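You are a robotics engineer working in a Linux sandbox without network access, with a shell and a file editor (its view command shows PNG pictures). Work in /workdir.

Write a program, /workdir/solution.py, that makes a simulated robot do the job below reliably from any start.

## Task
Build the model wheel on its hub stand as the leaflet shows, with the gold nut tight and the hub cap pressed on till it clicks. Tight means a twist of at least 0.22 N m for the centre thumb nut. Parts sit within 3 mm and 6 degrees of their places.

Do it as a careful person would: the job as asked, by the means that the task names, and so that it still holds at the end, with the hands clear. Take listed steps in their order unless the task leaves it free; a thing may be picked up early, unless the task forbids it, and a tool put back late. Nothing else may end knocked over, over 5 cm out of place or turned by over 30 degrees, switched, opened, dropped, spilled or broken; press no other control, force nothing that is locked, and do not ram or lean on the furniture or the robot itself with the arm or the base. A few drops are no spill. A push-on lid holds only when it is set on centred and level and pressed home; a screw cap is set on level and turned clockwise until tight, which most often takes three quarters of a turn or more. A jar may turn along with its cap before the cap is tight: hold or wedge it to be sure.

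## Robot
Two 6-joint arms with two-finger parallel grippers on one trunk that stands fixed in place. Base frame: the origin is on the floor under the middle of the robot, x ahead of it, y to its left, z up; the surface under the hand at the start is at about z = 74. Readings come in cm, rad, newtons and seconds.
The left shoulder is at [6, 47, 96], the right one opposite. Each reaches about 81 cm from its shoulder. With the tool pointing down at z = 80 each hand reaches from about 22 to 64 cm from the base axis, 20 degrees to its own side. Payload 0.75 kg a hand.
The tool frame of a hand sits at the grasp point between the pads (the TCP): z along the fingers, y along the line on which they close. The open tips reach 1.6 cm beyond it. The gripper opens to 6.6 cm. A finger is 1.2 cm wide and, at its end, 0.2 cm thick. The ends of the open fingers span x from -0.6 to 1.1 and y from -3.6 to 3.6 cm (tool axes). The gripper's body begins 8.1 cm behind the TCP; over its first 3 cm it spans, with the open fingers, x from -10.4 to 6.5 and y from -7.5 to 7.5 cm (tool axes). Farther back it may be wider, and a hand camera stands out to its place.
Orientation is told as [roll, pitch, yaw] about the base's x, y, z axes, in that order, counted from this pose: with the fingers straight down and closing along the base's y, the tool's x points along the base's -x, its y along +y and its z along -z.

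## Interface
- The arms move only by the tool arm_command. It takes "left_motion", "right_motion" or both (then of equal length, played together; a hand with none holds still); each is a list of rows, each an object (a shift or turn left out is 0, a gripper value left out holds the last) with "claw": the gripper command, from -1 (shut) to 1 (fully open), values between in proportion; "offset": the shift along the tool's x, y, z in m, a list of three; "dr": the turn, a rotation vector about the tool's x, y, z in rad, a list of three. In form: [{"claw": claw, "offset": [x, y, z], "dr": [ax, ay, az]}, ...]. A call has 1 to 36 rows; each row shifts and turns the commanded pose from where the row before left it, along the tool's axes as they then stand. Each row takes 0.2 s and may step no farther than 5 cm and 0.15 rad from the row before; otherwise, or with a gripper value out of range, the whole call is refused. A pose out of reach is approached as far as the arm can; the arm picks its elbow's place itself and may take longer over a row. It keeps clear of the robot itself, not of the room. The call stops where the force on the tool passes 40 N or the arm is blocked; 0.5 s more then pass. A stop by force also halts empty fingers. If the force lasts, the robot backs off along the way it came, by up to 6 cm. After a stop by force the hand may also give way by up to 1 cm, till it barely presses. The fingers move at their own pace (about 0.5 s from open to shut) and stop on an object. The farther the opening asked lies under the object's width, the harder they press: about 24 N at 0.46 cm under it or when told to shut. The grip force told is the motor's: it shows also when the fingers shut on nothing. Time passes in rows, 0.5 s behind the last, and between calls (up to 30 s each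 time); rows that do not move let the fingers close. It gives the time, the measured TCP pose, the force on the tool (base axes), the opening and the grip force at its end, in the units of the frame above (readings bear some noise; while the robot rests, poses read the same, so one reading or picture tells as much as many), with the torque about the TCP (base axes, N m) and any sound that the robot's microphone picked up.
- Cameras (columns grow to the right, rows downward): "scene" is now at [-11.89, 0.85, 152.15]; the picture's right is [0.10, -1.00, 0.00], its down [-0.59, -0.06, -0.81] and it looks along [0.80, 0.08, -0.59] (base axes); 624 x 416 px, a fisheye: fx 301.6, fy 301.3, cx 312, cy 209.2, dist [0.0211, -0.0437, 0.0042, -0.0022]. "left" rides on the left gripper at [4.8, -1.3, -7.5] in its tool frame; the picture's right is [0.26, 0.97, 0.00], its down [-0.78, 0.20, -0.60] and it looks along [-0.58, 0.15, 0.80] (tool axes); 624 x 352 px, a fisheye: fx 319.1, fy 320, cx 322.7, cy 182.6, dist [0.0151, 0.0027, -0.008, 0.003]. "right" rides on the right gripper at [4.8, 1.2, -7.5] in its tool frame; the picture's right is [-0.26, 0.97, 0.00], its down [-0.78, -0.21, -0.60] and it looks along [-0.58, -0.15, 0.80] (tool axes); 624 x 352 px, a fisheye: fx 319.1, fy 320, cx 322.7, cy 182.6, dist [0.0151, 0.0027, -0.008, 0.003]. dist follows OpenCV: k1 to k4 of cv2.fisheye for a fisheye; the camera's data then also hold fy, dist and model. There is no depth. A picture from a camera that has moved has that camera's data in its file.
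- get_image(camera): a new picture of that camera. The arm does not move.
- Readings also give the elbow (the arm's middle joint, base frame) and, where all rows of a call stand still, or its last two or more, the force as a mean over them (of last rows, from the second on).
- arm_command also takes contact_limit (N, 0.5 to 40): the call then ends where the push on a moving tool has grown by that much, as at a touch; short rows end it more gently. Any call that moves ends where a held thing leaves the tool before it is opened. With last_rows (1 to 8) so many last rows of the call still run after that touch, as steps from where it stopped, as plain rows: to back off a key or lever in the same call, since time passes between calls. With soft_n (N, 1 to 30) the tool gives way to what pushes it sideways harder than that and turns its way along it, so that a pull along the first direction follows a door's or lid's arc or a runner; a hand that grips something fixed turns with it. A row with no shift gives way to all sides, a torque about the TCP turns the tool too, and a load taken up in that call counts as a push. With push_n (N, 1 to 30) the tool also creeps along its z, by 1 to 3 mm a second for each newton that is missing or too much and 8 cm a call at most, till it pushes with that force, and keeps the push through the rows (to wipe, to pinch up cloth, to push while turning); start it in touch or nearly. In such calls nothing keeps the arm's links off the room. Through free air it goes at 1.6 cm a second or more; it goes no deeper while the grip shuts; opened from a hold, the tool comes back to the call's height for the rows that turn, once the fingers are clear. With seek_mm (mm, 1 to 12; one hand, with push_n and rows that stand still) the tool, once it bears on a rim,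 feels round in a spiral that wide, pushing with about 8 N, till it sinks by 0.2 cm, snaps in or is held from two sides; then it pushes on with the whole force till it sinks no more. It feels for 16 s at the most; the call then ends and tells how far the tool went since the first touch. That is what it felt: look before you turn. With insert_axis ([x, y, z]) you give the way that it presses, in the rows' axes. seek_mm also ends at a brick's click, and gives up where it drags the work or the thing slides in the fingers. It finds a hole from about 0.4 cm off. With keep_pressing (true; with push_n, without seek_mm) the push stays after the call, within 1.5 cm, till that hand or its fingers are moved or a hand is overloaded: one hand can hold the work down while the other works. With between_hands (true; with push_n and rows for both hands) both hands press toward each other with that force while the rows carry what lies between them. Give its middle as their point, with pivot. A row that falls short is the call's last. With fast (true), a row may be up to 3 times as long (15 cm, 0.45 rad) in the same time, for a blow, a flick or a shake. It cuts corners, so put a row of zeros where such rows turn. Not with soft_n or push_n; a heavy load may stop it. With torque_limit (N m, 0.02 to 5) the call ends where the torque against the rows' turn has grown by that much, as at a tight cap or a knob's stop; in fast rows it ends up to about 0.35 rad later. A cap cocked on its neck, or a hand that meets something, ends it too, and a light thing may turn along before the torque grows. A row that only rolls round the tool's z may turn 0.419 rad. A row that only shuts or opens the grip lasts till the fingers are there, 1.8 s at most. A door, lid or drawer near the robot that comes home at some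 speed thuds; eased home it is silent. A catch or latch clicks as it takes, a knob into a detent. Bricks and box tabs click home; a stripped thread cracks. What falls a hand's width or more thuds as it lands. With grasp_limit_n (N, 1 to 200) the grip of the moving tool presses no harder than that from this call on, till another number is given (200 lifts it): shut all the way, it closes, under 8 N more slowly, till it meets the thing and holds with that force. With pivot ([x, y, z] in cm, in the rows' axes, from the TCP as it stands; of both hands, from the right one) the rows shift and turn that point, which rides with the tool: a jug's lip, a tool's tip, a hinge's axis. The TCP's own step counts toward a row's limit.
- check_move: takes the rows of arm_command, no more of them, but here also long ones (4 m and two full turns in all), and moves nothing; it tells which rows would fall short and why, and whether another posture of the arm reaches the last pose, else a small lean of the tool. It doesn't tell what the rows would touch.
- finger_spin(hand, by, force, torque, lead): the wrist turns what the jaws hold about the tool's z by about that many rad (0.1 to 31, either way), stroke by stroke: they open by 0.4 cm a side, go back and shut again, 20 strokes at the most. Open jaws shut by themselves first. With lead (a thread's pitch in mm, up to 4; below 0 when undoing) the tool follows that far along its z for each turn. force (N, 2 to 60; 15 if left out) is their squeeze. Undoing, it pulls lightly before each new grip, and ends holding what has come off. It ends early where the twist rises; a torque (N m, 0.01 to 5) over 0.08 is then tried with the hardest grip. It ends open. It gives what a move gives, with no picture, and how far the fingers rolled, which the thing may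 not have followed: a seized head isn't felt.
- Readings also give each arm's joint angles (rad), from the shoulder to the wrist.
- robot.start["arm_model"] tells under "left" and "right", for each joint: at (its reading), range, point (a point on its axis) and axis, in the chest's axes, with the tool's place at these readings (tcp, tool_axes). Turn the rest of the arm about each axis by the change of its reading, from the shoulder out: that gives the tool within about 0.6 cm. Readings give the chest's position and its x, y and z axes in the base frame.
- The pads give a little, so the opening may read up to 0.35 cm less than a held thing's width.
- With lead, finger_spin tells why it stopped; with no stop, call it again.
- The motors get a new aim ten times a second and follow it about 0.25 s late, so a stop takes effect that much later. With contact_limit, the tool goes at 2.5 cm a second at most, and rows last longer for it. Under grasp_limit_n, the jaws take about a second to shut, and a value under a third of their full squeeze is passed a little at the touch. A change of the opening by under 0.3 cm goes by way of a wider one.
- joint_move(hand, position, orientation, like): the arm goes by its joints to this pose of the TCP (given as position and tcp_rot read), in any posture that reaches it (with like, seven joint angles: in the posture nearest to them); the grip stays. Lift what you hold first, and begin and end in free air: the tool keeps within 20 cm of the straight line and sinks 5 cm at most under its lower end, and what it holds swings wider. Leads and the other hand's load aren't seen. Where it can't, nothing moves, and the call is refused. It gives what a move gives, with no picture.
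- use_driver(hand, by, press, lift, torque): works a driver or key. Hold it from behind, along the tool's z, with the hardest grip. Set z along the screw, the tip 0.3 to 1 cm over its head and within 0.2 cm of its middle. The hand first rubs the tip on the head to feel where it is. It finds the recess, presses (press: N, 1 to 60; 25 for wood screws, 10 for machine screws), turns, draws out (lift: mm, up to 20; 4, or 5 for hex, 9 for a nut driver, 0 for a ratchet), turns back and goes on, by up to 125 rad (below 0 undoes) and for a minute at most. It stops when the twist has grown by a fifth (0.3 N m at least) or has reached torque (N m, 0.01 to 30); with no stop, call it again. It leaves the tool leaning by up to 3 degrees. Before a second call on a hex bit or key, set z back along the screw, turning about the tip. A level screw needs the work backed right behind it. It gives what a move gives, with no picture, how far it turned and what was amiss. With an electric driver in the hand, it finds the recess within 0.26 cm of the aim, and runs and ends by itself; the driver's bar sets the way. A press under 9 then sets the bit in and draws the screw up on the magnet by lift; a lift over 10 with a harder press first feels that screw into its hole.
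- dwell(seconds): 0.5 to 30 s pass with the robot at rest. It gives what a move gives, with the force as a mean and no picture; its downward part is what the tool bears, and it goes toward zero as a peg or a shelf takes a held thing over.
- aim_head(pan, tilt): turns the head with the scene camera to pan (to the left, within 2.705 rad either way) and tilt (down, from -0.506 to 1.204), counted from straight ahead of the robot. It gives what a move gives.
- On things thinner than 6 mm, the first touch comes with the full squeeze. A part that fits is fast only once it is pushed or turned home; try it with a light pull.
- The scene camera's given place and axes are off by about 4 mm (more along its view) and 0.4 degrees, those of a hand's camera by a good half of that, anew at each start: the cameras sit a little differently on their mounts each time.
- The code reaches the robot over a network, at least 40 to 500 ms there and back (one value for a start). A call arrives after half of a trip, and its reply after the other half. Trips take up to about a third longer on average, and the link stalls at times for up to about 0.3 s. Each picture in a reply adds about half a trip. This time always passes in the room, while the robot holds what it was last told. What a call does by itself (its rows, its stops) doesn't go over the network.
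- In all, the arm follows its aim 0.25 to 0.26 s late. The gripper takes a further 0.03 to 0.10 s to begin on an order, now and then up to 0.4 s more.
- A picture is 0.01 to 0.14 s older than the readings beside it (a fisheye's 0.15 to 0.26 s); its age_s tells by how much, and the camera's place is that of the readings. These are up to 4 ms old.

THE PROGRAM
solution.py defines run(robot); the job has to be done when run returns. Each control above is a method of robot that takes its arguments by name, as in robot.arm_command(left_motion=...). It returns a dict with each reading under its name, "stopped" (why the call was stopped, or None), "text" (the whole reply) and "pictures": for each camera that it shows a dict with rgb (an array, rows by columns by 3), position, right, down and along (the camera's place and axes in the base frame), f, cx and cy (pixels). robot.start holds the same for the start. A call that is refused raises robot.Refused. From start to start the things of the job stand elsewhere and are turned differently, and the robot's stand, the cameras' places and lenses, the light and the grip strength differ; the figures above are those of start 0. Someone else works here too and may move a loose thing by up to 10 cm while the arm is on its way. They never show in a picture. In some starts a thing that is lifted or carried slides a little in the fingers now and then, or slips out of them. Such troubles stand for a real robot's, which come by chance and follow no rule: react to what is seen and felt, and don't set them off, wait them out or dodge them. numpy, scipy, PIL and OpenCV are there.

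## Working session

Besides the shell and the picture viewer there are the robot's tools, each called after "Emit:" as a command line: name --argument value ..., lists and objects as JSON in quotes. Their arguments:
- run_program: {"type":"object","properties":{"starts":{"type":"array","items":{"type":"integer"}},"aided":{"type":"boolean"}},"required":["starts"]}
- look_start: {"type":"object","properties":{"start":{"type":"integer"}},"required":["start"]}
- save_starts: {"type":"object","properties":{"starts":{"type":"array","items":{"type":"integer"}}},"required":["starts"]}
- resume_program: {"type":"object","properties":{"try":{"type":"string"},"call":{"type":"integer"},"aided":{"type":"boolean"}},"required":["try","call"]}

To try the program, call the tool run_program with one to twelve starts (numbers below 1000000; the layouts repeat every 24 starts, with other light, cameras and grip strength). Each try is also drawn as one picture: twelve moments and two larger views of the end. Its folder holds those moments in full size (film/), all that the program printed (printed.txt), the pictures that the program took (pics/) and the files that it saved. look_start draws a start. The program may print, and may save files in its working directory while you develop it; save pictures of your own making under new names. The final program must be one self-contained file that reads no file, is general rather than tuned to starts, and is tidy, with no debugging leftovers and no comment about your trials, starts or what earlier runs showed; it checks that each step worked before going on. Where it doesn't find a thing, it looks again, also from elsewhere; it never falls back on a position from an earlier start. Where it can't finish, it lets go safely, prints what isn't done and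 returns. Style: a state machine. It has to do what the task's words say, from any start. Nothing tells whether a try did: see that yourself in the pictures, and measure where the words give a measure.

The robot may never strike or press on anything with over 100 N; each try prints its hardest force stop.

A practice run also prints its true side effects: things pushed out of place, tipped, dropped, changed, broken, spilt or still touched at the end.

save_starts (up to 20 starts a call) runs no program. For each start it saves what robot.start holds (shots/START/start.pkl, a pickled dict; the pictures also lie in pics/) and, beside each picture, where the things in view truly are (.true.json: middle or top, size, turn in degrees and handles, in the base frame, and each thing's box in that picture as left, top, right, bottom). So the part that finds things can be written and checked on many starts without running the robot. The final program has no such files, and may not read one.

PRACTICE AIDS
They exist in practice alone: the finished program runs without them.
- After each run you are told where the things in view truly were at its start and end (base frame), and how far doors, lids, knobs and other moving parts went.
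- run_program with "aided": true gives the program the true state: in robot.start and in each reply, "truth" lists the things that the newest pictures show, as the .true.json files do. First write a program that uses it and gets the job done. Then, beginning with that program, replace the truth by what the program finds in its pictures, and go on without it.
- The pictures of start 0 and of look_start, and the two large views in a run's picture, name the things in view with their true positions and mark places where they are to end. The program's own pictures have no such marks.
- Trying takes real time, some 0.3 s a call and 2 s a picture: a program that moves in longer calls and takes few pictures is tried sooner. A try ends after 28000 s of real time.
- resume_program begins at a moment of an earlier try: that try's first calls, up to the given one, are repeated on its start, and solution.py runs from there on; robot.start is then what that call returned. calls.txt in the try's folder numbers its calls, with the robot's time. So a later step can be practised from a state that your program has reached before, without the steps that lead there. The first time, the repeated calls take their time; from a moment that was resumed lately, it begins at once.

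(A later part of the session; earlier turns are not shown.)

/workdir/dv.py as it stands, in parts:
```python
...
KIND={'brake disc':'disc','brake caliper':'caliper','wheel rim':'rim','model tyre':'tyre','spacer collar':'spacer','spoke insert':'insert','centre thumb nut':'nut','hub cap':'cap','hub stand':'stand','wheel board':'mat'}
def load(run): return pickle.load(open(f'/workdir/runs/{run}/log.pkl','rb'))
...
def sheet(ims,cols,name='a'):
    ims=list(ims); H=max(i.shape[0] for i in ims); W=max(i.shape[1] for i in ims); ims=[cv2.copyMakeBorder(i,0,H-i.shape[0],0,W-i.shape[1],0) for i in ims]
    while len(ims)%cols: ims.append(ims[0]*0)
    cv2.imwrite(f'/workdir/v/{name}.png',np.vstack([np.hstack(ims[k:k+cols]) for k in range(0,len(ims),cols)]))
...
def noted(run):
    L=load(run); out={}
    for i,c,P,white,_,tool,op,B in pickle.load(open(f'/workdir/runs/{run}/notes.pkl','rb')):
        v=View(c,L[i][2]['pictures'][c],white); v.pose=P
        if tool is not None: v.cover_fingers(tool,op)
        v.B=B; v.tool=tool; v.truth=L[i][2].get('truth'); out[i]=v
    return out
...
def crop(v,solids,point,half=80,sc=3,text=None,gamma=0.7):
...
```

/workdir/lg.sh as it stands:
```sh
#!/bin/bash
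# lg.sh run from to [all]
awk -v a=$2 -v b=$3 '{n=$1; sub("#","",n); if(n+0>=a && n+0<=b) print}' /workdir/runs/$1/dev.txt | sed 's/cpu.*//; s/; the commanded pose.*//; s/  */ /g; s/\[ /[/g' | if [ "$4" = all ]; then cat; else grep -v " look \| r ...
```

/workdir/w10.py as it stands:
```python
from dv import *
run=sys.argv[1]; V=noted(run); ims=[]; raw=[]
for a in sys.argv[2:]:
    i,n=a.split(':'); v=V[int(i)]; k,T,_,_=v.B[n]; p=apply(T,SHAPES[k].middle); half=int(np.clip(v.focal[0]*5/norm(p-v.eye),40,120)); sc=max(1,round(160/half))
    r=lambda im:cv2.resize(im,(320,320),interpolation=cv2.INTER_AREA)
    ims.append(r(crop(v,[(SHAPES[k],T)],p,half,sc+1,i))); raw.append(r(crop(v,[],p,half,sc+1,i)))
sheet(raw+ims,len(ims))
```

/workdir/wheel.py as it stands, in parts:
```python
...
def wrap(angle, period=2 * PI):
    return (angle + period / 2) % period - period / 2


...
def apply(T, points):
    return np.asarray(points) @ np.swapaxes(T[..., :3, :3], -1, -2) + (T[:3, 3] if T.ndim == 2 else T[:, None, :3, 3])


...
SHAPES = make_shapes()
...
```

View /workdir/v/a.png

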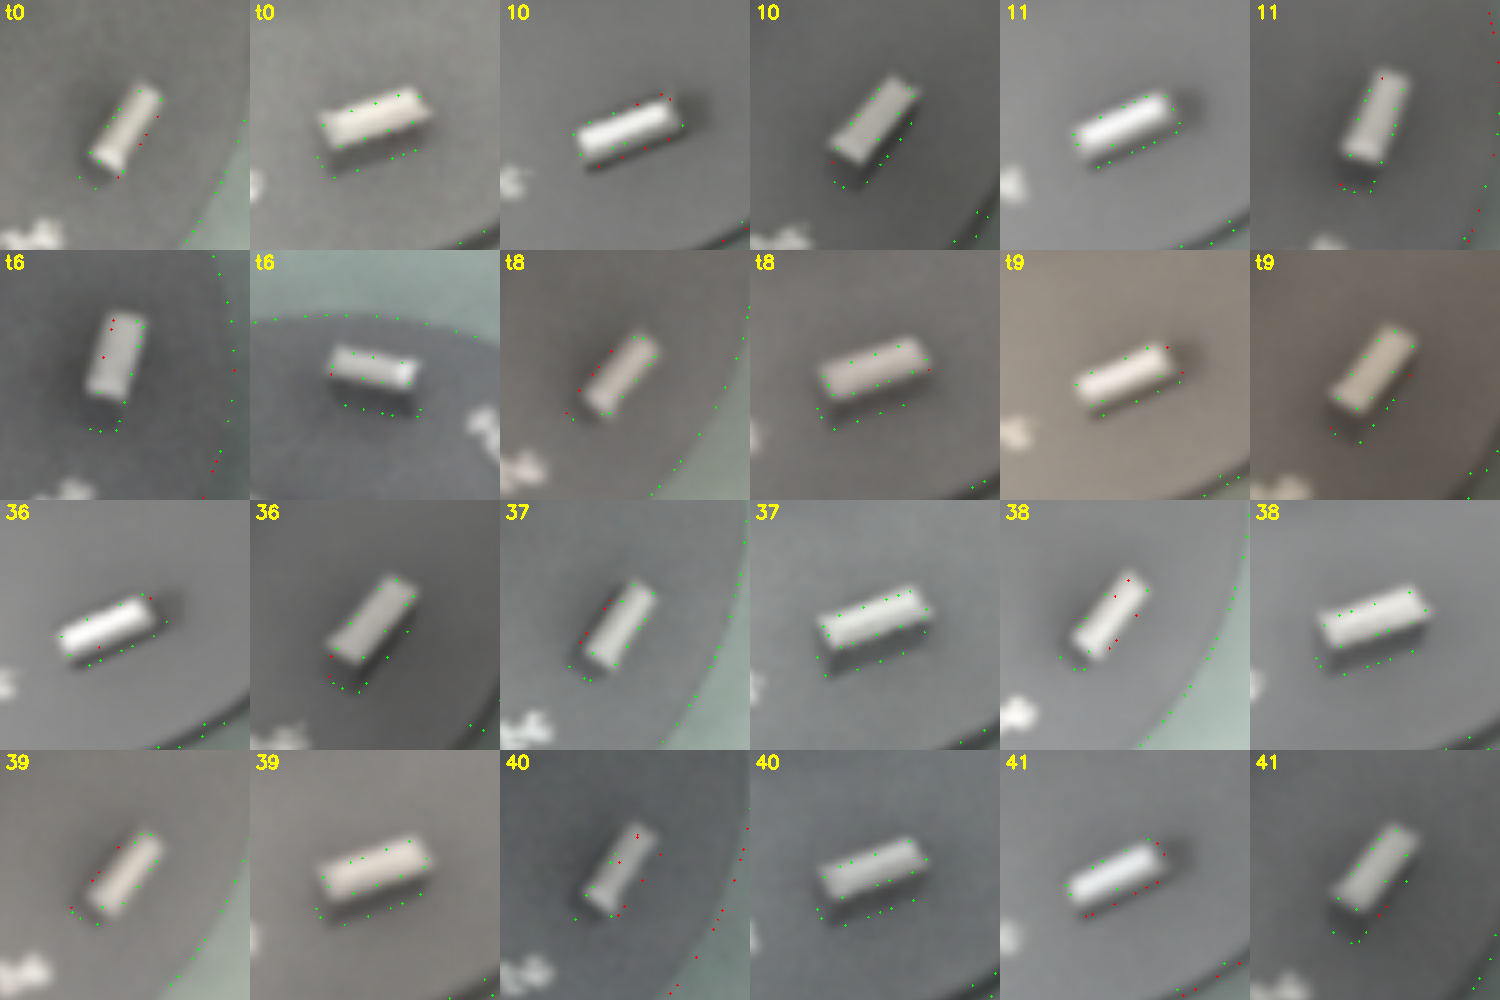

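```bash
cd /workdir; python y4.py 012 | grep "inse" | grep "^37\|^47"; ./lg.sh 012_start37 260 470 all | grep -v " rec " | head -70
```

```text
37 340 inse r n 8 err [-0.06  0.01  0.07] tool xy [0.03 0.05] pitch 1 stand tilt 0.1 dyaw 2.1 seen 0.00 0.68
37 423 inse r n 8 err [-0.03 -0.06  0.14] tool xy [ 0.06 -0.01] pitch 8 stand tilt 0.1 dyaw 1.8 seen 0.00 0.75
37 502 inse r n 1 err [ 0.   -0.04  0.08] tool xy [ 0.03 -0.03] pitch 5 stand tilt 0.1 dyaw -0.1 seen 0.00 0.60
37 530 inse r n 1 err [-0.01 -0.06  0.07] tool xy [0.05 0.04] pitch 1 stand tilt 0.1 dyaw -1.7 seen 0.00 0.68
37 558 inse r n 2 err [-0.11 -0.05  0.14] tool xy [ 0.08 -0.08] pitch 8 stand tilt 0.1 dyaw -1.9 seen 0.00 0.82
37 592 inse r n 2 err [-0.01  0.01  0.09] tool xy [ 0.01 -0.01] pitch 20 stand tilt 0.1 dyaw -1.9 seen 0.00 0.93
47 369 inse r n 1 err [-0.06 -0.01  0.03] tool xy [0.04 0.04] pitch 1 stand tilt 0.1 dyaw -0.4 seen 0.00 0.80
47 408 inse r n 1 err [-0.07  0.01 -0.05] tool xy [-0.05  0.05] pitch 8 stand tilt 0.1 dyaw -1.5 seen 0.00 0.70
47 433 inse r n 1 err [-0.04  0.07 -0.16] tool xy [-0.06 -0.05] pitch 15 stand tilt 0.1 dyaw -1.5 seen 0.00 0.81
47 505 inse r n 1 err [ 0.03 -0.02  0.02] tool xy [0.02 0.03] pitch 22 stand tilt 0.1 dyaw -1.4 seen 0.00 0.83
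47 572 inse r n 1 err [0.02 0.06 0.01] tool xy [-0.06 -0.01] pitch 23 stand tilt 0.1 dyaw -2.3 seen 0.00 0.75
262 497 turn_nut nut 6 w 4.71 h 0.10 turn 8.15 
263 497 look nut [41.45 0.28 82.02] seen 0.70 shown 161 tilt 0/0 err [-0.15 -0.12 -0.08] dyaw 0 off [-0.01 -0. 0.09] 0 w 4.71 wheel 0.56/873
265 500 take_nut nut 6 w 3.30 h 0.09 turn 8.17 
269 515 turn_nut nut 6 w 4.71 h 0.01 turn 8.15 
270 515 look nut [41.45 0.27 81.96] seen 0.70 shown 158 tilt 0/0 err [-0.15 -0.13 -0.04] dyaw 1 off [-0.01 -0.01 0.04] 0 w 4.71 wheel 0.57/870
272 518 take_nut nut 6 w 3.30 h 0.04 turn 8.16 
 #273 stopped in row 14 (left hand): the torque grew by the amount asked
276 527 turn_nut nut 6 w 4.71 h 0.00 turn 6.69 
277 530 screw nut 6 left pitch 8 7.55..6.25 
278 530 look nut [41.44 0.23 81.92] seen 0.78 shown 149 tilt 0/0 err [-0.16 -0.17 0.02] dyaw -0 off [0.01 -0.01 -0. ] 0 w 4.71 wheel 0.64/931
282 536 take_nut nut 6 w 3.30 h -0.00 turn 7.17 
287 542 twist 0.211 turn 7.106 w 3.30
292 548 twist 0.326 turn 7.029 w 3.30
297 554 twist 0.292 turn 6.999 w 3.31
302 560 twist 0.201 turn 6.962 w 3.31
307 565 twist 0.262 turn 6.949 w 3.31
312 571 twist 0.297 turn 6.933 w 3.31
317 577 twist 0.323 turn 6.913 w 3.31
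322 583 twist 0.293 turn 6.893 w 3.31
327 589 twist 0.338 turn 6.865 w 3.31
331 593 look nut [41.38 0.35 81.94] seen 0.75 shown 140 tilt 0/0 err [-0.02 -0.25 0.04] dyaw -0 off [0.01 -0.01 0.01] 0 w 4.71 wheel 0.52/960
331 593 tighten nut 6 w 4.71 h 0.01 turn 6.86 
331 593 accept nut 6 nut [41.38 0.35 81.94] seen 0.75 shown 140 tilt 0/0 err [-0.02 -0.25 0.04] dyaw -0 | stand [41.38 0.36 79.41] seen 0.61 shown 25 tilt 0/0 err [-0.02 
331 593 prepare insert 7 right cost 0.2 final 1 open 2.4 skew 0.00 tilt 0 pitch 0 
334 602 look insert [36. -14.97 76.28] seen 0.90 shown 208 tilt 0/0 err [-0.2 -0.17 0.08] dyaw -0
338 608 pick insert 7 w 0.49 
340 613 look insert [38.48 -3.86 82.9 ] seen 0.86 shown 137 tilt 1/1 err [-0.12 -0.16 0.1 ] dyaw 0 off [-0.09 -0.2 2.51] 1 w 0.49 wheel 0.45/440
340 613 carry insert 7 
342 615 look insert [38.44 -3.66 82.5 ] seen 0.68 shown 139 tilt 0/0 err [-0.16 -0.16 0.1 ] dyaw -0 off [0.04 -0.06 2.11] 0 w 0.49 wheel 0.47/411
347 622 look insert [38.5 -3.28 81.3 ] seen 0.45 shown 140 tilt 1/5 err [-0.2 -0.08 0.1 ] dyaw 1 off [0.4 0.1 0.9] 1 w 0.53 wheel 0.45/425
350 626 look insert [38.23 -3.69 82.34] seen 0.63 shown 134 tilt 0/1 err [-0.17 -0.09 0.14] dyaw 1 off [-0.1 0.08 1.95] 0 w 0.49 wheel 0.50/406
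355 632 look insert [38.38 -3.74 81.47] seen 0.61 shown 134 tilt 1/1 err [-0.12 -0.14 0.07] dyaw 0 off [-0.04 -0.09 1.08] 1 w 0.49 wheel 0.46/406
358 636 look insert [38.4 -3.73 82.35] seen 0.63 shown 134 tilt 0/1 err [-0.1 -0.13 0.15] dyaw 1 off [-0.04 -0.09 1.96] 0 w 0.49 wheel 0.47/412
363 643 look insert [38.47 -3.49 81.54] seen 0.67 shown 135 tilt 1/1 err [-0.13 -0.19 0.14] dyaw 1 off [0.2 -0.01 1.14] 0 w 0.49 wheel 0.44/424
366 646 look insert [38.31 -3.73 82.51] seen 0.65 shown 135 tilt 0/1 err [-0.19 -0.13 0.11] dyaw 1 off [-0.08 -0.01 2.11] 0 w 0.49 wheel 0.47/424
371 654 look insert [38.52 -3.5 81.4 ] seen 0.60 shown 137 tilt 1/3 err [-0.18 -0.1 0.1 ] dyaw 1 off [0.2 -0.07 1. ] 1 w 0.51 wheel 0.43/412
374 657 look insert [38.44 -3.65 82.54] seen 0.66 shown 134 tilt 0/1 err [-0.16 -0.15 0.14] dyaw 0 off [0.05 -0.09 2.14] 1 w 0.49 wheel 0.44/436
378 663 look insert [38.52 -3.29 81.38] seen 0.56 shown 136 tilt 1/3 err [-0.18 -0.09 0.08] dyaw 1 off [0.37 0.03 0.98] 1 w 0.51 wheel 0.46/417
381 667 look insert [38.46 -3.86 82.41] seen 0.70 shown 134 tilt 1/1 err [-0.14 -0.16 0.11] dyaw 0 off [-0.11 -0.25 2.02] 1 w 0.49 wheel 0.51/431
387 676 look insert [38.55 -3.49 81.38] seen 0.63 shown 136 tilt 1/3 err [-0.15 -0.09 0.08] dyaw 1 off [0.23 -0.11 0.98] 1 w 0.51 wheel 0.44/429
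390 679 look insert [38.26 -3.74 82.48] seen 0.78 shown 135 tilt 0/0 err [-0.14 -0.14 0.08] dyaw 0 off [-0.15 -0.03 2.08] 0 w 0.49 wheel 0.50/410
396 688 look insert [38.37 -3.37 81.38] seen 0.63 shown 134 tilt 0/2 err [-0.13 -0.07 0.08] dyaw 0 off [0.21 0.09 0.98] 1 w 0.49 wheel 0.46/407
399 692 look insert [38.61 -3.46 82.74] seen 0.61 shown 136 tilt 1/1 err [-0.09 -0.16 0.04] dyaw 0 off [0.29 -0.14 2.34] 0 w 0.49 wheel 0.46/454
 #404 the right tool went since the first touch: [0.08, 0.24, -0.08]
405 716 look insert [38.67 -3.21 81.31] seen 0.54 shown 137 tilt 1/4 err [-0.13 -0.11 0.01] dyaw 1 off [0.51 -0.06 0.9 ] 1 w 0.52 wheel 0.45/425
405 716 !! fit: the insert doesn't go home
405 716 fit insert 7 
406 717 recover insert 7 
408 720 look insert [39.87 -19.6 76.48] seen 0.74 shown 134 tilt 0/0 err [-0.23 -0.1 -0.02] dyaw 0
408 720 carry insert 7 
413 728 set_down insert 7 
415 729 look insert [40.6 -19.49 76.24] seen 0.93 shown 156 tilt 2/0 err [-0.2 -0.19 0.04] dyaw 0
415 729 inspect insert 7 insert [40.62 -19.48 76.22] seen 0.92 shown 156 tilt 0/0 err [-0.18 -0.18 0.02] dyaw 0 
415 729 prepare insert 7 right cost 0.2 final 1 open 2.4 skew 0.00 tilt 8 pitch 8 
417 732 look insert [40.62 -19.47 76.23] seen 0.90 shown 213 tilt 0/0 err [-0.18 -0.17 0.03] dyaw 0
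421 738 pick insert 7 w 0.49 
423 741 look insert [38.37 -3.72 82.9 ] seen 0.88 shown 144 tilt 1/0 err [-0.13 -0.12 0.1 ] dyaw -0 off [-0.08 -0.16 2.51] 1 w 0.49 wheel 0.51/454
423 741 carry insert 7 
425 743 look insert [38.42 -3.63 82.44] seen 0.75 shown 144 tilt 0/0 err [-0.18 -0.13 0.14] dyaw 0 off [0.03 -0.14 2.04] 1 w 0.49 wheel 0.48/440
430 750 look insert [38.42 -3.58 81.57] seen 0.74 shown 146 tilt 0/0 err [-0.18 -0.18 0.17] dyaw 0 off [0.07 -0.1 1.17] 1 w 0.49 wheel 0.45/422
433 754 look insert [38.22 -3.69 82.22] seen 0.79 shown 147 tilt 1/1 err [-0.18 -0.19 0.12] dyaw -0 off [-0.15 0.03 1.82] 1 w 0.49 wheel 0.49/430
438 760 look insert [38.51 -3.45 81.59] seen 0.74 shown 145 tilt 0/1 err [-0.19 -0.15 0.19] dyaw 0 off [0.23 -0.06 1.2 ] 0 w 0.49 wheel 0.46/438
441 764 look insert [38.57 -3.52 82.62] seen 0.63 shown 145 tilt 0/0 err [-0.23 -0.12 0.12] dyaw 1 off [0.2 -0.15 2.22] 0 w 0.49 wheel 0.47/473
446 771 look insert [38.41 -3.55 81.55] seen 0.74 shown 143 tilt 1/1 err [-0.19 -0.15 0.15] dyaw 0 off [0.09 -0.04 1.15] 1 w 0.49 wheel 0.45/432
449 774 look insert [38.22 -3.8 82.47] seen 0.82 shown 145 tilt 0/1 err [-0.18 -0.2 0.17] dyaw -0 off [-0.21 -0.02 2.07] 0 w 0.49 wheel 0.52/438
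454 781 look insert [38.61 -3.38 81.46] seen 0.60 shown 145 tilt 1/3 err [-0.19 -0.18 0.16] dyaw 0 off [0.35 -0.14 1.06] 1 w 0.51 wheel 0.47/437
457 785 look insert [38.49 -3.63 82.49] seen 0.71 shown 144 tilt 1/1 err [-0.21 -0.23 0.19] dyaw -0 off [0.08 -0.19 2.09] 0 w 0.49 wheel 0.49/458
461 791 look insert [38.04 -3.35 81.29] seen 0.68 shown 120 tilt 0/1 err [-0.16 -0.15 0.09] dyaw 0 off [-0. 0.33 0.89] 0 w 0.49 wheel 0.47/406
464 795 look insert [38.17 -3.74 82.29] seen 0.83 shown 144 tilt 0/1 err [-0.13 -0.14 0.19] dyaw -1 off [-0.21 -0. 1.89] 0 w 0.49 wheel 0.49/435
469 801 look insert [38.46 -3.64 81.56] seen 0.72 shown 147 tilt 1/1 err [-0.24 -0.14 0.16] dyaw -0 off [0.07 -0.18 1.16] 1 w 0.49 wheel 0.45/420
```

```bash
cd /workdir; cat > z4.py <<'E'
from dv import *
run=sys.argv[1]; L=load(run); N=pickle.load(open(f'runs/{run}/notes.pkl','rb')); a,b=int(sys.argv[2]),int(sys.argv[3])
for i,c,P,white,_,tool,op,B in N:
    if not a<=i<=b: continue
    tr={KIND.get(t['name']):t for t in L[i][2].get('truth') or [] if 'centre' in t}; s='%d %s'%(i,c[0])
    for k in('stand','rim'):
        if k in B and k in tr:
            T=B[k][1]; s+=' | %s true %s yaw %.1f tilt %.1f dyaw %.1f err %s seen %.2f/%d'%(k,np.array(tr[k]['centre']),tr[k]['yaw'],tr[k]['tilt'],np.degrees(wrap(np.arctan2(T[1,0],T[0,0])-np.radians(tr[k]['yaw']),SHAPES[k].period)),apply(T,SHAPES[k].middle)-tr[k]['centre'],B[k][2],B[k][3])
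    print(s)
E
python z4.py 012_start37 270 350; python z4.py 012_start37 490 600; python - <<'E'
from dv import *
V=noted('012_start37'); ims=[]
for i in (342,355,363,430,504,506):
    i=min(V,key=lambda k:abs(k-i)); v=V[i]; S=[(SHAPES[k],T) for n,(k,T,_,_) in v.B.items() if k in('rim','insert','tyre')]
    ims.append(crop(v,S,apply(v.tool,[0.4,0,2.5]),130,2,str(i)))
sheet(ims,3)
E
```

```text
270 l | stand true [41.6  0.4 79.4] yaw -90.0 tilt 0.0 dyaw -0.5 err [-0.14 -0.14  0.01] seen 0.51/29 | rim true [41.7  0.3 78.8] yaw -18.0 tilt 0.0 dyaw -0.1 err [-0.22 -0.05 -0.02] seen 0.60/386
278 l | stand true [41.6  0.4 79.4] yaw -90.0 tilt 0.0 dyaw -0.7 err [-0.15 -0.16  0.01] seen 0.42/29 | rim true [41.7  0.3 78.8] yaw -18.0 tilt 0.0 dyaw -0.2 err [-0.23 -0.07 -0.02] seen 0.66/378
331 l | stand true [41.4  0.6 79.4] yaw -93.0 tilt 0.0 dyaw 2.1 err [-0.02 -0.24  0.01] seen 0.61/25 | rim true [41.5  0.6 78.8] yaw -23.0 tilt 0.0 dyaw 4.5 err [-0.1  -0.25 -0.01] seen 0.48/400
334 r | stand true [41.4  0.6 79.4] yaw -93.0 tilt 0.0 dyaw 2.1 err [-0.02 -0.16  0.01] seen 0.00/0 | rim true [41.5  0.6 78.8] yaw -23.0 tilt 0.0 dyaw 4.5 err [-0.1  -0.17 -0.01] seen 0.67/13
340 r | stand true [41.4  0.6 79.4] yaw -93.0 tilt 0.0 dyaw 2.1 err [-0.05 -0.16  0.01] seen 0.00/0 | rim true [41.5  0.6 78.8] yaw -23.0 tilt 0.0 dyaw 4.5 err [-0.13 -0.17 -0.01] seen 0.61/176
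342 r | stand true [41.4  0.6 79.4] yaw -93.0 tilt 0.0 dyaw 2.1 err [-0.05 -0.16  0.01] seen 0.00/0 | rim true [41.5  0.6 78.8] yaw -23.0 tilt 0.0 dyaw 4.5 err [-0.13 -0.17 -0.01] seen 0.58/174
347 r | stand true [41.4  0.6 79.4] yaw -93.0 tilt 0.0 dyaw 2.2 err [-0.05 -0.15  0.01] seen 0.00/0 | rim true [41.5  0.6 78.8] yaw -23.0 tilt 0.0 dyaw 4.5 err [-0.13 -0.16 -0.01] seen 0.57/179
350 r | stand true [41.4  0.6 79.4] yaw -93.0 tilt 0.0 dyaw 2.2 err [-0.06 -0.16  0.01] seen 0.00/0 | rim true [41.5  0.6 78.8] yaw -23.0 tilt 0.0 dyaw 4.6 err [-0.14 -0.17 -0.01] seen 0.58/161
495 r | stand true [41.5  0.6 79.4] yaw -92.0 tilt 0.0 dyaw 0.1 err [-0.17 -0.11  0.01] seen 0.00/0 | rim true [41.5  0.6 78.8] yaw -22.0 tilt 0.0 dyaw 2.4 err [-0.15 -0.12 -0.01] seen 0.00/0
497 r | stand true [41.5  0.6 79.4] yaw -92.0 tilt 0.0 dyaw 0.1 err [-0.18 -0.09  0.01] seen 0.00/0 | rim true [41.5  0.6 78.8] yaw -22.0 tilt 0.0 dyaw 2.4 err [-0.16 -0.1  -0.01] seen 0.00/0
502 r | stand true [41.5  0.6 79.4] yaw -92.0 tilt 0.0 dyaw 0.0 err [-0.18 -0.09  0.01] seen 0.00/0 | rim true [41.5  0.6 78.8] yaw -22.0 tilt 0.0 dyaw 2.4 err [-0.16 -0.1  -0.01] seen 0.61/167
504 r | stand true [41.5  0.6 79.4] yaw -92.0 tilt 0.0 dyaw -0.1 err [-0.18 -0.09  0.01] seen 0.00/0 | rim true [41.5  0.6 78.8] yaw -22.0 tilt 0.0 dyaw 2.3 err [-0.16 -0.1  -0.01] seen 0.62/173
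509 r | stand true [41.5  0.6 79.4] yaw -92.0 tilt 0.0 dyaw 0.2 err [-0.16 -0.08  0.01] seen 0.00/0 | rim true [41.5  0.6 78.8] yaw -22.0 tilt 0.0 dyaw 2.5 err [-0.14 -0.09 -0.01] seen 0.55/156
514 r | stand true [41.5  0.6 79.4] yaw -92.0 tilt 0.0 dyaw -1.6 err [-0.2  -0.11  0.01] seen 0.59/14 | rim true [41.5  0.6 78.8] yaw -22.0 tilt 0.0 dyaw 0.7 err [-0.17 -0.11 -0.01] seen 0.85/511
516 r | stand true [41.5  0.6 79.4] yaw -92.0 tilt 0.0 dyaw -1.6 err [-0.19 -0.1   0.01] seen 0.00/0 | rim true [41.5  0.6 78.8] yaw -22.0 tilt 0.0 dyaw 0.7 err [-0.17 -0.11 -0.01] seen 0.00/0
518 r | stand true [41.5  0.6 79.4] yaw -92.0 tilt 0.0 dyaw -1.6 err [-0.18 -0.1   0.01] seen 0.81/85 | rim true [41.5  0.6 78.8] yaw -22.0 tilt 0.0 dyaw 0.7 err [-0.16 -0.1  -0.01] seen 0.00/0
522 r | stand true [41.5  0.6 79.4] yaw -92.0 tilt 0.0 dyaw -1.6 err [-0.18 -0.09  0.01] seen 0.00/0 | rim true [41.5  0.6 78.8] yaw -22.0 tilt 0.0 dyaw 0.7 err [-0.15 -0.1  -0.01] seen 0.00/0
524 r | rim true [41.5  0.6 78.8] yaw -22.0 tilt 0.0 dyaw 0.7 err [-0.15 -0.09 -0.01] seen 0.00/0
530 r | stand true [41.5  0.6 79.4] yaw -92.0 tilt 0.0 dyaw -1.6 err [-0.16 -0.06  0.01] seen 0.00/0 | rim true [41.5  0.6 78.8] yaw -22.0 tilt 0.0 dyaw 0.7 err [-0.14 -0.07 -0.01] seen 0.65/125
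532 r | stand true [41.5  0.6 79.4] yaw -92.0 tilt 0.0 dyaw -1.7 err [-0.16 -0.06  0.01] seen 0.00/0 | rim true [41.5  0.6 78.8] yaw -22.0 tilt 0.0 dyaw 0.6 err [-0.13 -0.07 -0.  ] seen 0.74/165
539 r | stand true [41.5  0.6 79.4] yaw -92.0 tilt 0.0 dyaw -1.7 err [-0.14 -0.06  0.01] seen 0.00/0 | rim true [41.5  0.6 78.8] yaw -22.0 tilt 0.0 dyaw 0.7 err [-0.12 -0.07 -0.  ] seen 0.57/149
544 r | stand true [41.5  0.6 79.4] yaw -92.0 tilt 0.0 dyaw -1.8 err [-0.16 -0.08  0.01] seen 0.40/16 | rim true [41.5  0.6 78.8] yaw -21.0 tilt 0.0 dyaw -0.5 err [-0.14 -0.09 -0.  ] seen 0.69/518
546 r | stand true [41.5  0.6 79.4] yaw -92.0 tilt 0.0 dyaw -1.8 err [-0.17 -0.07  0.01] seen 0.71/17 | rim true [41.5  0.6 78.8] yaw -21.0 tilt 0.0 dyaw -0.5 err [-0.15 -0.08 -0.  ] seen 0.86/416
548 r | stand true [41.5  0.6 79.4] yaw -92.0 tilt 0.0 dyaw -1.8 err [-0.17 -0.07  0.01] seen 0.00/0 | rim true [41.5  0.6 78.8] yaw -21.0 tilt 0.0 dyaw -0.5 err [-0.15 -0.08 -0.  ] seen 0.00/0
550 r | rim true [41.5  0.6 78.8] yaw -21.0 tilt 0.0 dyaw -0.5 err [-0.15 -0.08 -0.  ] seen 0.00/0
552 r | stand true [41.5  0.6 79.4] yaw -92.0 tilt 0.0 dyaw -1.8 err [-0.18 -0.09  0.02] seen 0.00/0 | rim true [41.5  0.6 78.8] yaw -21.0 tilt 0.0 dyaw -0.5 err [-0.16 -0.09 -0.  ] seen 0.00/0
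558 r | stand true [41.5  0.6 79.4] yaw -92.0 tilt 0.0 dyaw -1.8 err [-0.18 -0.07  0.02] seen 0.00/0 | rim true [41.5  0.6 78.8] yaw -21.0 tilt 0.0 dyaw -0.5 err [-0.16 -0.08 -0.  ] seen 0.55/182
560 r | stand true [41.5  0.6 79.4] yaw -92.0 tilt 0.0 dyaw -1.9 err [-0.18 -0.07  0.02] seen 0.00/0 | rim true [41.5  0.6 78.8] yaw -21.0 tilt 0.0 dyaw -0.5 err [-0.16 -0.08 -0.  ] seen 0.58/182
566 r | stand true [41.5  0.6 79.4] yaw -92.0 tilt 0.0 dyaw -1.8 err [-0.16 -0.05  0.01] seen 0.00/0 | rim true [41.5  0.6 78.8] yaw -22.0 tilt 0.0 dyaw 0.5 err [-0.14 -0.06 -0.  ] seen 0.57/169
569 r | stand true [41.5  0.6 79.4] yaw -92.0 tilt 0.0 dyaw -1.9 err [-0.17 -0.05  0.01] seen 0.00/0 | rim true [41.6  0.6 78.8] yaw -22.0 tilt 0.0 dyaw 0.4 err [-0.24 -0.06 -0.  ] seen 0.58/181
576 r | stand true [41.5  0.6 79.4] yaw -92.0 tilt 0.0 dyaw -2.0 err [-0.16 -0.04  0.02] seen 0.00/0 | rim true [41.6  0.6 78.8] yaw -22.0 tilt 0.0 dyaw 0.3 err [-0.24 -0.04 -0.  ] seen 0.53/164
581 r | stand true [41.5  0.6 79.4] yaw -92.0 tilt 0.0 dyaw -1.9 err [-0.17 -0.06  0.01] seen 0.61/18 | rim true [41.6  0.6 78.8] yaw -22.0 tilt 0.0 dyaw 0.4 err [-0.24 -0.06 -0.  ] seen 0.88/412
585 r | stand true [41.5  0.6 79.4] yaw -92.0 tilt 0.0 dyaw -1.9 err [-0.17 -0.05  0.01] seen 0.83/35 | rim true [41.6  0.6 78.8] yaw -22.0 tilt 0.0 dyaw 0.4 err [-0.25 -0.05 -0.  ] seen 0.81/163
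587 r | stand true [41.5  0.6 79.4] yaw -92.0 tilt 0.0 dyaw -1.9 err [-0.18 -0.05  0.01] seen 0.00/0 | rim true [41.6  0.6 78.8] yaw -22.0 tilt 0.0 dyaw 0.4 err [-0.26 -0.06 -0.  ] seen 0.00/0
592 r | stand true [41.5  0.6 79.4] yaw -92.0 tilt 0.0 dyaw -1.9 err [-0.18 -0.04  0.01] seen 0.00/0 | rim true [41.6  0.6 78.8] yaw -22.0 tilt 0.0 dyaw 0.4 err [-0.26 -0.04 -0.  ] seen 0.67/147
594 r | stand true [41.5  0.6 79.4] yaw -92.0 tilt 0.0 dyaw -1.9 err [-0.19 -0.04  0.02] seen 0.00/0 | rim true [41.6  0.6 78.8] yaw -22.0 tilt 0.0 dyaw 0.4 err [-0.26 -0.05  0.  ] seen 0.68/136
```

View /workdir/v/a.png

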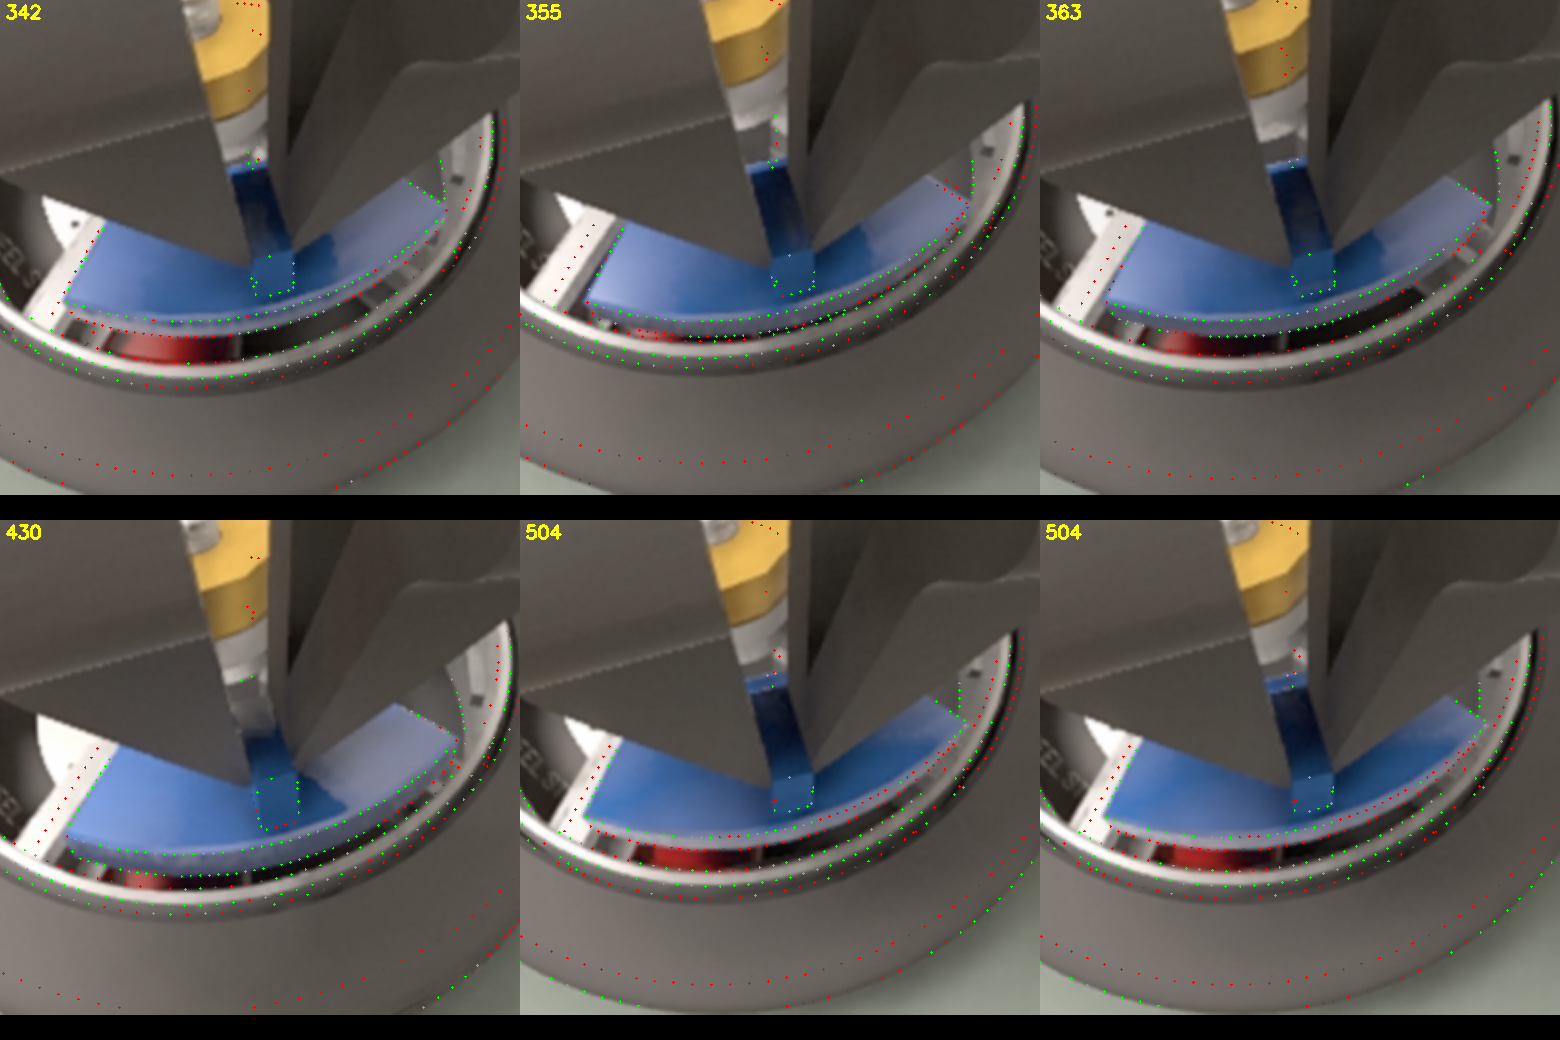

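```bash
cd /workdir; ls runs/012_start37; for s in 36 37 38 40 41 42 44 45 47; do echo $s $(grep " twist " runs/012_start$s/dev.txt | awk '{print $4"@"$6}'); done; ./lg.sh 012_start47 385 560 | head -60
```

```text
calls.txt
dev.txt
film
film.png
log.pkl
notes.pkl
pics
printed.txt
solution.py
states.pkl
36 0.164@2.517 0.206@2.427 0.312@2.342 0.319@2.310 0.311@2.284 0.333@2.260
37 0.211@7.106 0.326@7.029 0.292@6.999 0.201@6.962 0.262@6.949 0.297@6.933 0.323@6.913 0.293@6.893 0.338@6.865
38 0.197@7.164 0.257@7.076 0.325@7.018 0.269@6.980 0.291@6.962 0.340@6.945
40 0.013@7.266 0.028@7.171 0.003@7.071 0.020@6.973 -0.003@6.874 0.027@6.775 0.022@6.676 0.031@6.573 0.041@6.475 0.047@6.376 0.003@6.273 0.445@7.179
41 0.267@2.596 0.319@2.548 0.322@2.517 0.328@2.493 0.331@2.468
42 0.165@7.209 0.178@7.118 0.335@7.029
44 0.129@2.573 0.184@2.482 0.301@2.397 0.331@2.362
45 0.352@1.274
47 0.144@7.247 0.205@7.157 0.265@7.068 0.316@7.019 0.339@6.990
387 763 inspect insert 8 insert [30.25 -33.47 75.55] seen 0.84 shown 96 tilt 172/0 err [-0.05 -0.27 -0.65] dyaw 0 
387 763 prepare insert 8 right cost 17.3 final 0 open 4.7 skew 0.00 tilt 36 pitch 142 
391 774 !! pick: the fingers met something over the insert
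391 774 pick insert 8 w 4.73 
392 776 recover insert 8 
396 782 inspect insert 8 insert [30.31 -33.4 75.26] seen 0.59 shown 100 tilt 177/0 err [0.01 -0.2 -0.94] dyaw 0 
396 782 prepare insert 8 right cost 17.7 final 0 open 4.7 skew 0.00 tilt 42 pitch 135 
398 792 !! pick: the insert doesn't lie as it did
398 792 pick insert 8 w 6.60 
398 792 recover insert 8 
400 796 inspect insert 9 insert [52.9 -36.99 76.21] seen 0.87 shown 151 tilt 0/0 err [0.1 -0.19 0.01] dyaw 0 
400 796 prepare insert 9 right cost 0.4 final 1 open 2.4 skew 0.00 tilt 7 pitch 8 
406 811 pick insert 9 w 0.48 
408 816 carry insert 9 
417 829 fit insert 9 
420 835 release insert 9 
424 841 verify insert 9 
424 841 accept insert 9 insert [44.55 -3.72 80.48] seen 0.65 shown 119 tilt 0/0 err [0.15 -0.12 0.08] dyaw 0 | stand [41.65 0.49 79.46] seen 0.68 shown 18 tilt 0/0 err [0
426 845 inspect insert 10 insert [50.61 -31.44 76.21] seen 0.83 shown 128 tilt 0/0 err [0.11 -0.14 0.01] dyaw -0 
426 845 prepare insert 10 right cost 0.4 final 1 open 2.4 skew 0.00 tilt 15 pitch 15 
431 854 pick insert 10 w 0.48 
433 859 carry insert 10 
442 872 fit insert 10 
445 877 release insert 10 
449 884 verify insert 10 
449 884 accept insert 10 insert [36.93 2.34 80.5 ] seen 0.71 shown 109 tilt 0/0 err [0.13 -0.06 0.1 ] dyaw -0 | stand [41.67 0.5 79.46] seen 0.00 shown 0 tilt 0/0 err [0.
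453 892 inspect insert 12 insert [39.97 -40.6 75.43] seen 0.89 shown 97 tilt 178/0 err [-0.13 -0.2 -0.77] dyaw 0 
453 892 prepare insert 12 right cost 17.4 final 0 open 4.7 skew 0.00 tilt 39 pitch 142 
455 899 !! pick: the insert doesn't lie as it did
455 899 pick insert 12 w 6.54 
455 899 recover insert 12 
459 905 inspect insert 12 insert [39.98 -40.63 75.42] seen 0.90 shown 110 tilt 176/0 err [-0.12 -0.23 -0.78] dyaw 0 
459 905 prepare insert 12 right cost 18.4 final 0 open 4.7 skew 0.00 tilt 31 pitch 150 
465 919 pick insert 12 w 2.73 
467 924 carry insert 12 
472 933 set_down insert 12 
476 940 !! inspect: no insert at the place where it was believed to be
476 940 inspect insert 12 
479 947 new insert [45.99 -18.92 77.37] seen 0.00 shown 0 tilt 21/160 err [0.39 -0.02 1.07] dyaw -177
479 947 search insert 12 
483 955 inspect insert 14 insert [45.56 -18.8 76.59] seen 0.68 shown 104 tilt 157/160 err [-0.04 0.1 0.29] dyaw -5 
483 955 prepare insert 14 right cost 14.5 final 0 open 4.7 skew 0.00 tilt 47 pitch 112 
489 972 pick insert 14 w 2.71 
491 977 carry insert 14 
496 986 set_down insert 14 
498 988 inspect insert 14 insert [34.53 -21.61 76.22] seen 0.82 shown 121 tilt 0/0 err [0.03 -0.01 0.02] dyaw -0 
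498 988 prepare insert 14 right cost 0.5 final 1 open 2.4 skew 0.00 tilt 23 pitch 22 
503 998 pick insert 14 w 0.48 
505 1003 carry insert 14 
513 1015 fit insert 14 
516 1020 release insert 14 
520 1028 verify insert 14 
520 1028 accept insert 14 insert [46.66 1.9 80.5 ] seen 0.66 shown 148 tilt 0/0 err [0.16 -0.1 0.1 ] dyaw 0 | stand [41.67 0.52 79.46] seen 0.78 shown 21 tilt 0/0 err [0.
524 1036 inspect insert 8 insert [30.34 -33.28 75.12] seen 0.92 shown 100 tilt 175/0 err [0.04 -0.08 -1.08] dyaw 1 
524 1036 prepare insert 8 right cost 20.2 final 0 open 4.8 skew 0.35 tilt 37 pitch 142 
529 1047 pick insert 8 w 2.73 
531 1053 carry insert 8 
536 1061 set_down insert 8 
542 1074 !! inspect: no insert at the place where it was believed to be
542 1074 inspect insert 8 
```

```bash
cd /workdir; ./lg.sh 012_start47 380 460 all | grep "rec\|look" | head -24; python w10.py 012_start47 "385:insert 8" "387:insert 8" "451:insert 12" "453:insert 12" "524:insert 8"
```

```text
383 755 look insert [38.5 -3.4 80.49] seen 0.73 shown 116 tilt 0/0 err [0.1 -0.1 0.09] dyaw 0 off [0.04 0.01 0.01] 0 w 6.60 wheel 0.70/1180
385 759 look insert [30.29 -33.28 76.41] seen 0.93 shown 122 tilt 2/0 err [-0.01 -0.08 0.21] dyaw -0
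385 759 rec insert 0.89 flat
387 763 look insert [30.28 -33.3 76.4 ] seen 0.68 shown 152 tilt 1/0 err [-0.02 -0.1 0.2 ] dyaw -0
387 763 rec insert 0.86 tilt 171
389 770 look insert [30.36 -33.33 75.22] seen 0.83 shown 129 tilt 172/0 err [0.06 -0.13 -0.98] dyaw 0
392 776 recover insert 8 
394 778 look insert [30.38 -33.31 75.19] seen 0.84 shown 88 tilt 173/0 err [0.08 -0.11 -1.01] dyaw 0
394 778 rec insert 0.91 tilt 176
396 782 look insert [30.36 -33.33 75.13] seen 0.55 shown 105 tilt 174/0 err [0.06 -0.13 -1.07] dyaw 0
396 782 rec insert 0.70 tilt 177
398 792 look insert [30.19 -33.26 75. ] seen 0.54 shown 125 tilt 175/0 err [-0.11 -0.06 -1.2 ] dyaw -0
398 792 recover insert 8 
400 796 look insert [52.9 -36.87 76.44] seen 0.85 shown 151 tilt 2/0 err [0.1 -0.07 0.24] dyaw 1
400 796 rec insert 0.82 flat
402 804 look insert [52.88 -36.94 76.27] seen 0.77 shown 206 tilt 0/0 err [0.08 -0.14 0.07] dyaw 0
408 816 look insert [44.45 -4.04 82.58] seen 0.71 shown 134 tilt 1/1 err [0.15 -0.14 -0.02] dyaw 0 off [-0.2 -0.19 2.13] 1 w 0.48 wheel 0.49/347
410 818 look insert [44.63 -3.65 82.55] seen 0.70 shown 132 tilt 1/1 err [0.13 -0.15 0.05] dyaw -1 off [0.23 -0.05 2.09] 1 w 0.48 wheel 0.45/387
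417 829 look insert [44.47 -3.65 80.39] seen 0.59 shown 56 tilt 1/0 err [0.07 -0.05 -0.01] dyaw 1 off [0.07 0.06 -0.07] 1 w 0.48 wheel 0.41/324
422 837 look insert [44.45 -3.77 80.45] seen 0.22 shown 125 tilt 0/0 err [0.05 -0.17 0.05] dyaw 0 off [-0. -0. -0.] 0 w 6.60 wheel 0.54/1252
424 841 look insert [44.55 -3.72 80.48] seen 0.65 shown 119 tilt 0/0 err [0.15 -0.12 0.08] dyaw 0 off [0.11 -0.06 0.03] 0 w 6.60 wheel 0.68/1153
426 845 look insert [50.58 -31.44 76.38] seen 0.86 shown 134 tilt 2/0 err [0.08 -0.14 0.18] dyaw -0
426 845 rec insert 0.80 flat
428 849 look insert [50.6 -31.45 76.22] seen 0.84 shown 157 tilt 0/0 err [0.1 -0.15 0.02] dyaw -0
```

View /workdir/v/a.png

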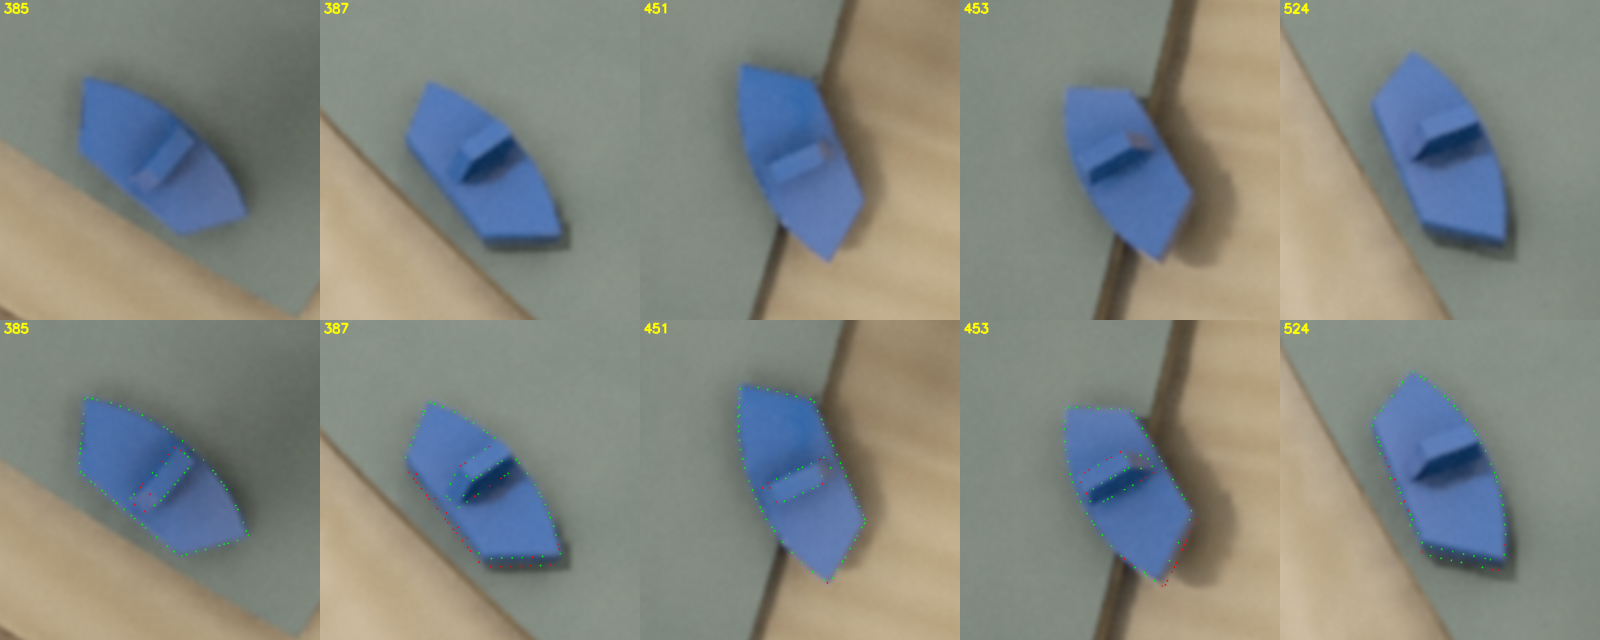

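```bash
cd /workdir; ls -la bench | head -30; cat bench.py; cmp wheel.py wheel012.py && echo same; df -h /workdir | tail -1; time (for s in 36 37 38 39 40 41 42 43 44 45 46 47; do echo 012_start$s; done | timeout 570 xargs -P2 -n1 python replay.py)
```

```text
total 1512912
drwxr-xr-x  2 agent agent      4096 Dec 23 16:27 .
drwxr-xr-x 11 agent agent      4096 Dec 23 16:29 ..
-rw-r--r--  1 agent agent 175354150 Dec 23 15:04 010_start0.pkl
-rw-r--r--  1 agent agent 204731629 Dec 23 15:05 010_start10.pkl
-rw-r--r--  1 agent agent 244646845 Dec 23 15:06 010_start11.pkl
-rw-r--r--  1 agent agent 254017318 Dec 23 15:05 010_start6.pkl
-rw-r--r--  1 agent agent 191366216 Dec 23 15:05 010_start8.pkl
-rw-r--r--  1 agent agent 376055497 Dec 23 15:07 010_start9.pkl
-rw-r--r--  1 agent agent 103003970 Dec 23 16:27 stand.pkl
from dv import *
RUNS=['010_start%d'%s for s in (8,0,6,9,10,11)]
def unpack(d):
    w=World.__new__(World); w.__dict__.update(copy.deepcopy(d)); B={}
    for n,x in w.bodies.items():
        b=B[n]=Body.__new__(Body); b.__dict__.update(x); b.shape=SHAPES[b.kind]
    w.bodies=B; return w
def records(run,what=None): return [r for r in pickle.load(open(f'/workdir/bench/{run}.pkl','rb')) if what in(None,r['what'])]
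def error(w,kind,T,truth):
    """error of the middle (less the common offset of the stand), estimated and true tilt"""
    m=apply(T,SHAPES[kind].middle); c=[t for t in truth or [] if KIND.get(t['name'])==kind]
    if not c: return None
    t=min(c,key=lambda t:norm(np.array(t['centre'])-m)); s=[t for t in truth if t['name']=='hub stand']
    e=m-t['centre']
    if s and 'stand' in w.bodies and kind!='stand': e[:2]-=(w.pose('stand')[:2,3]-s[0]['centre'][:2])
    return e,np.degrees(angle_between(T[:3,2],UP)),t['tilt']
def relook(r,w=None):
    w=w or unpack(r['world']); v=w.view(r['hand'],r['picture'])
    if r['doubt'] is None: w.track(v)
    else: w.track_doubting(v,r['name'],r['doubt'],r['frame'])
    return w,v
def reviews(r):
    out=[]
    for d in r['views']:
        v=View.__new__(View); v.__dict__.update(d); out.append(v)
    return out
same
/dev/vda        252G  6.2G   75G   8% /
012_start36 597 598 148
012_start37 625 625 151
012_start39 79 80 52
012_start38 540 541 137
012_start40 635 636 150
012_start41 498 499 127
012_start42 556 557 139
012_start43 255 256 102
012_start44 626 627 152
012_start45 676 677 166
012_start46 635 635 167
012_start47 581 581 167
real	8m26.370s
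user	15m46.291s
sys	0m7.593s
```

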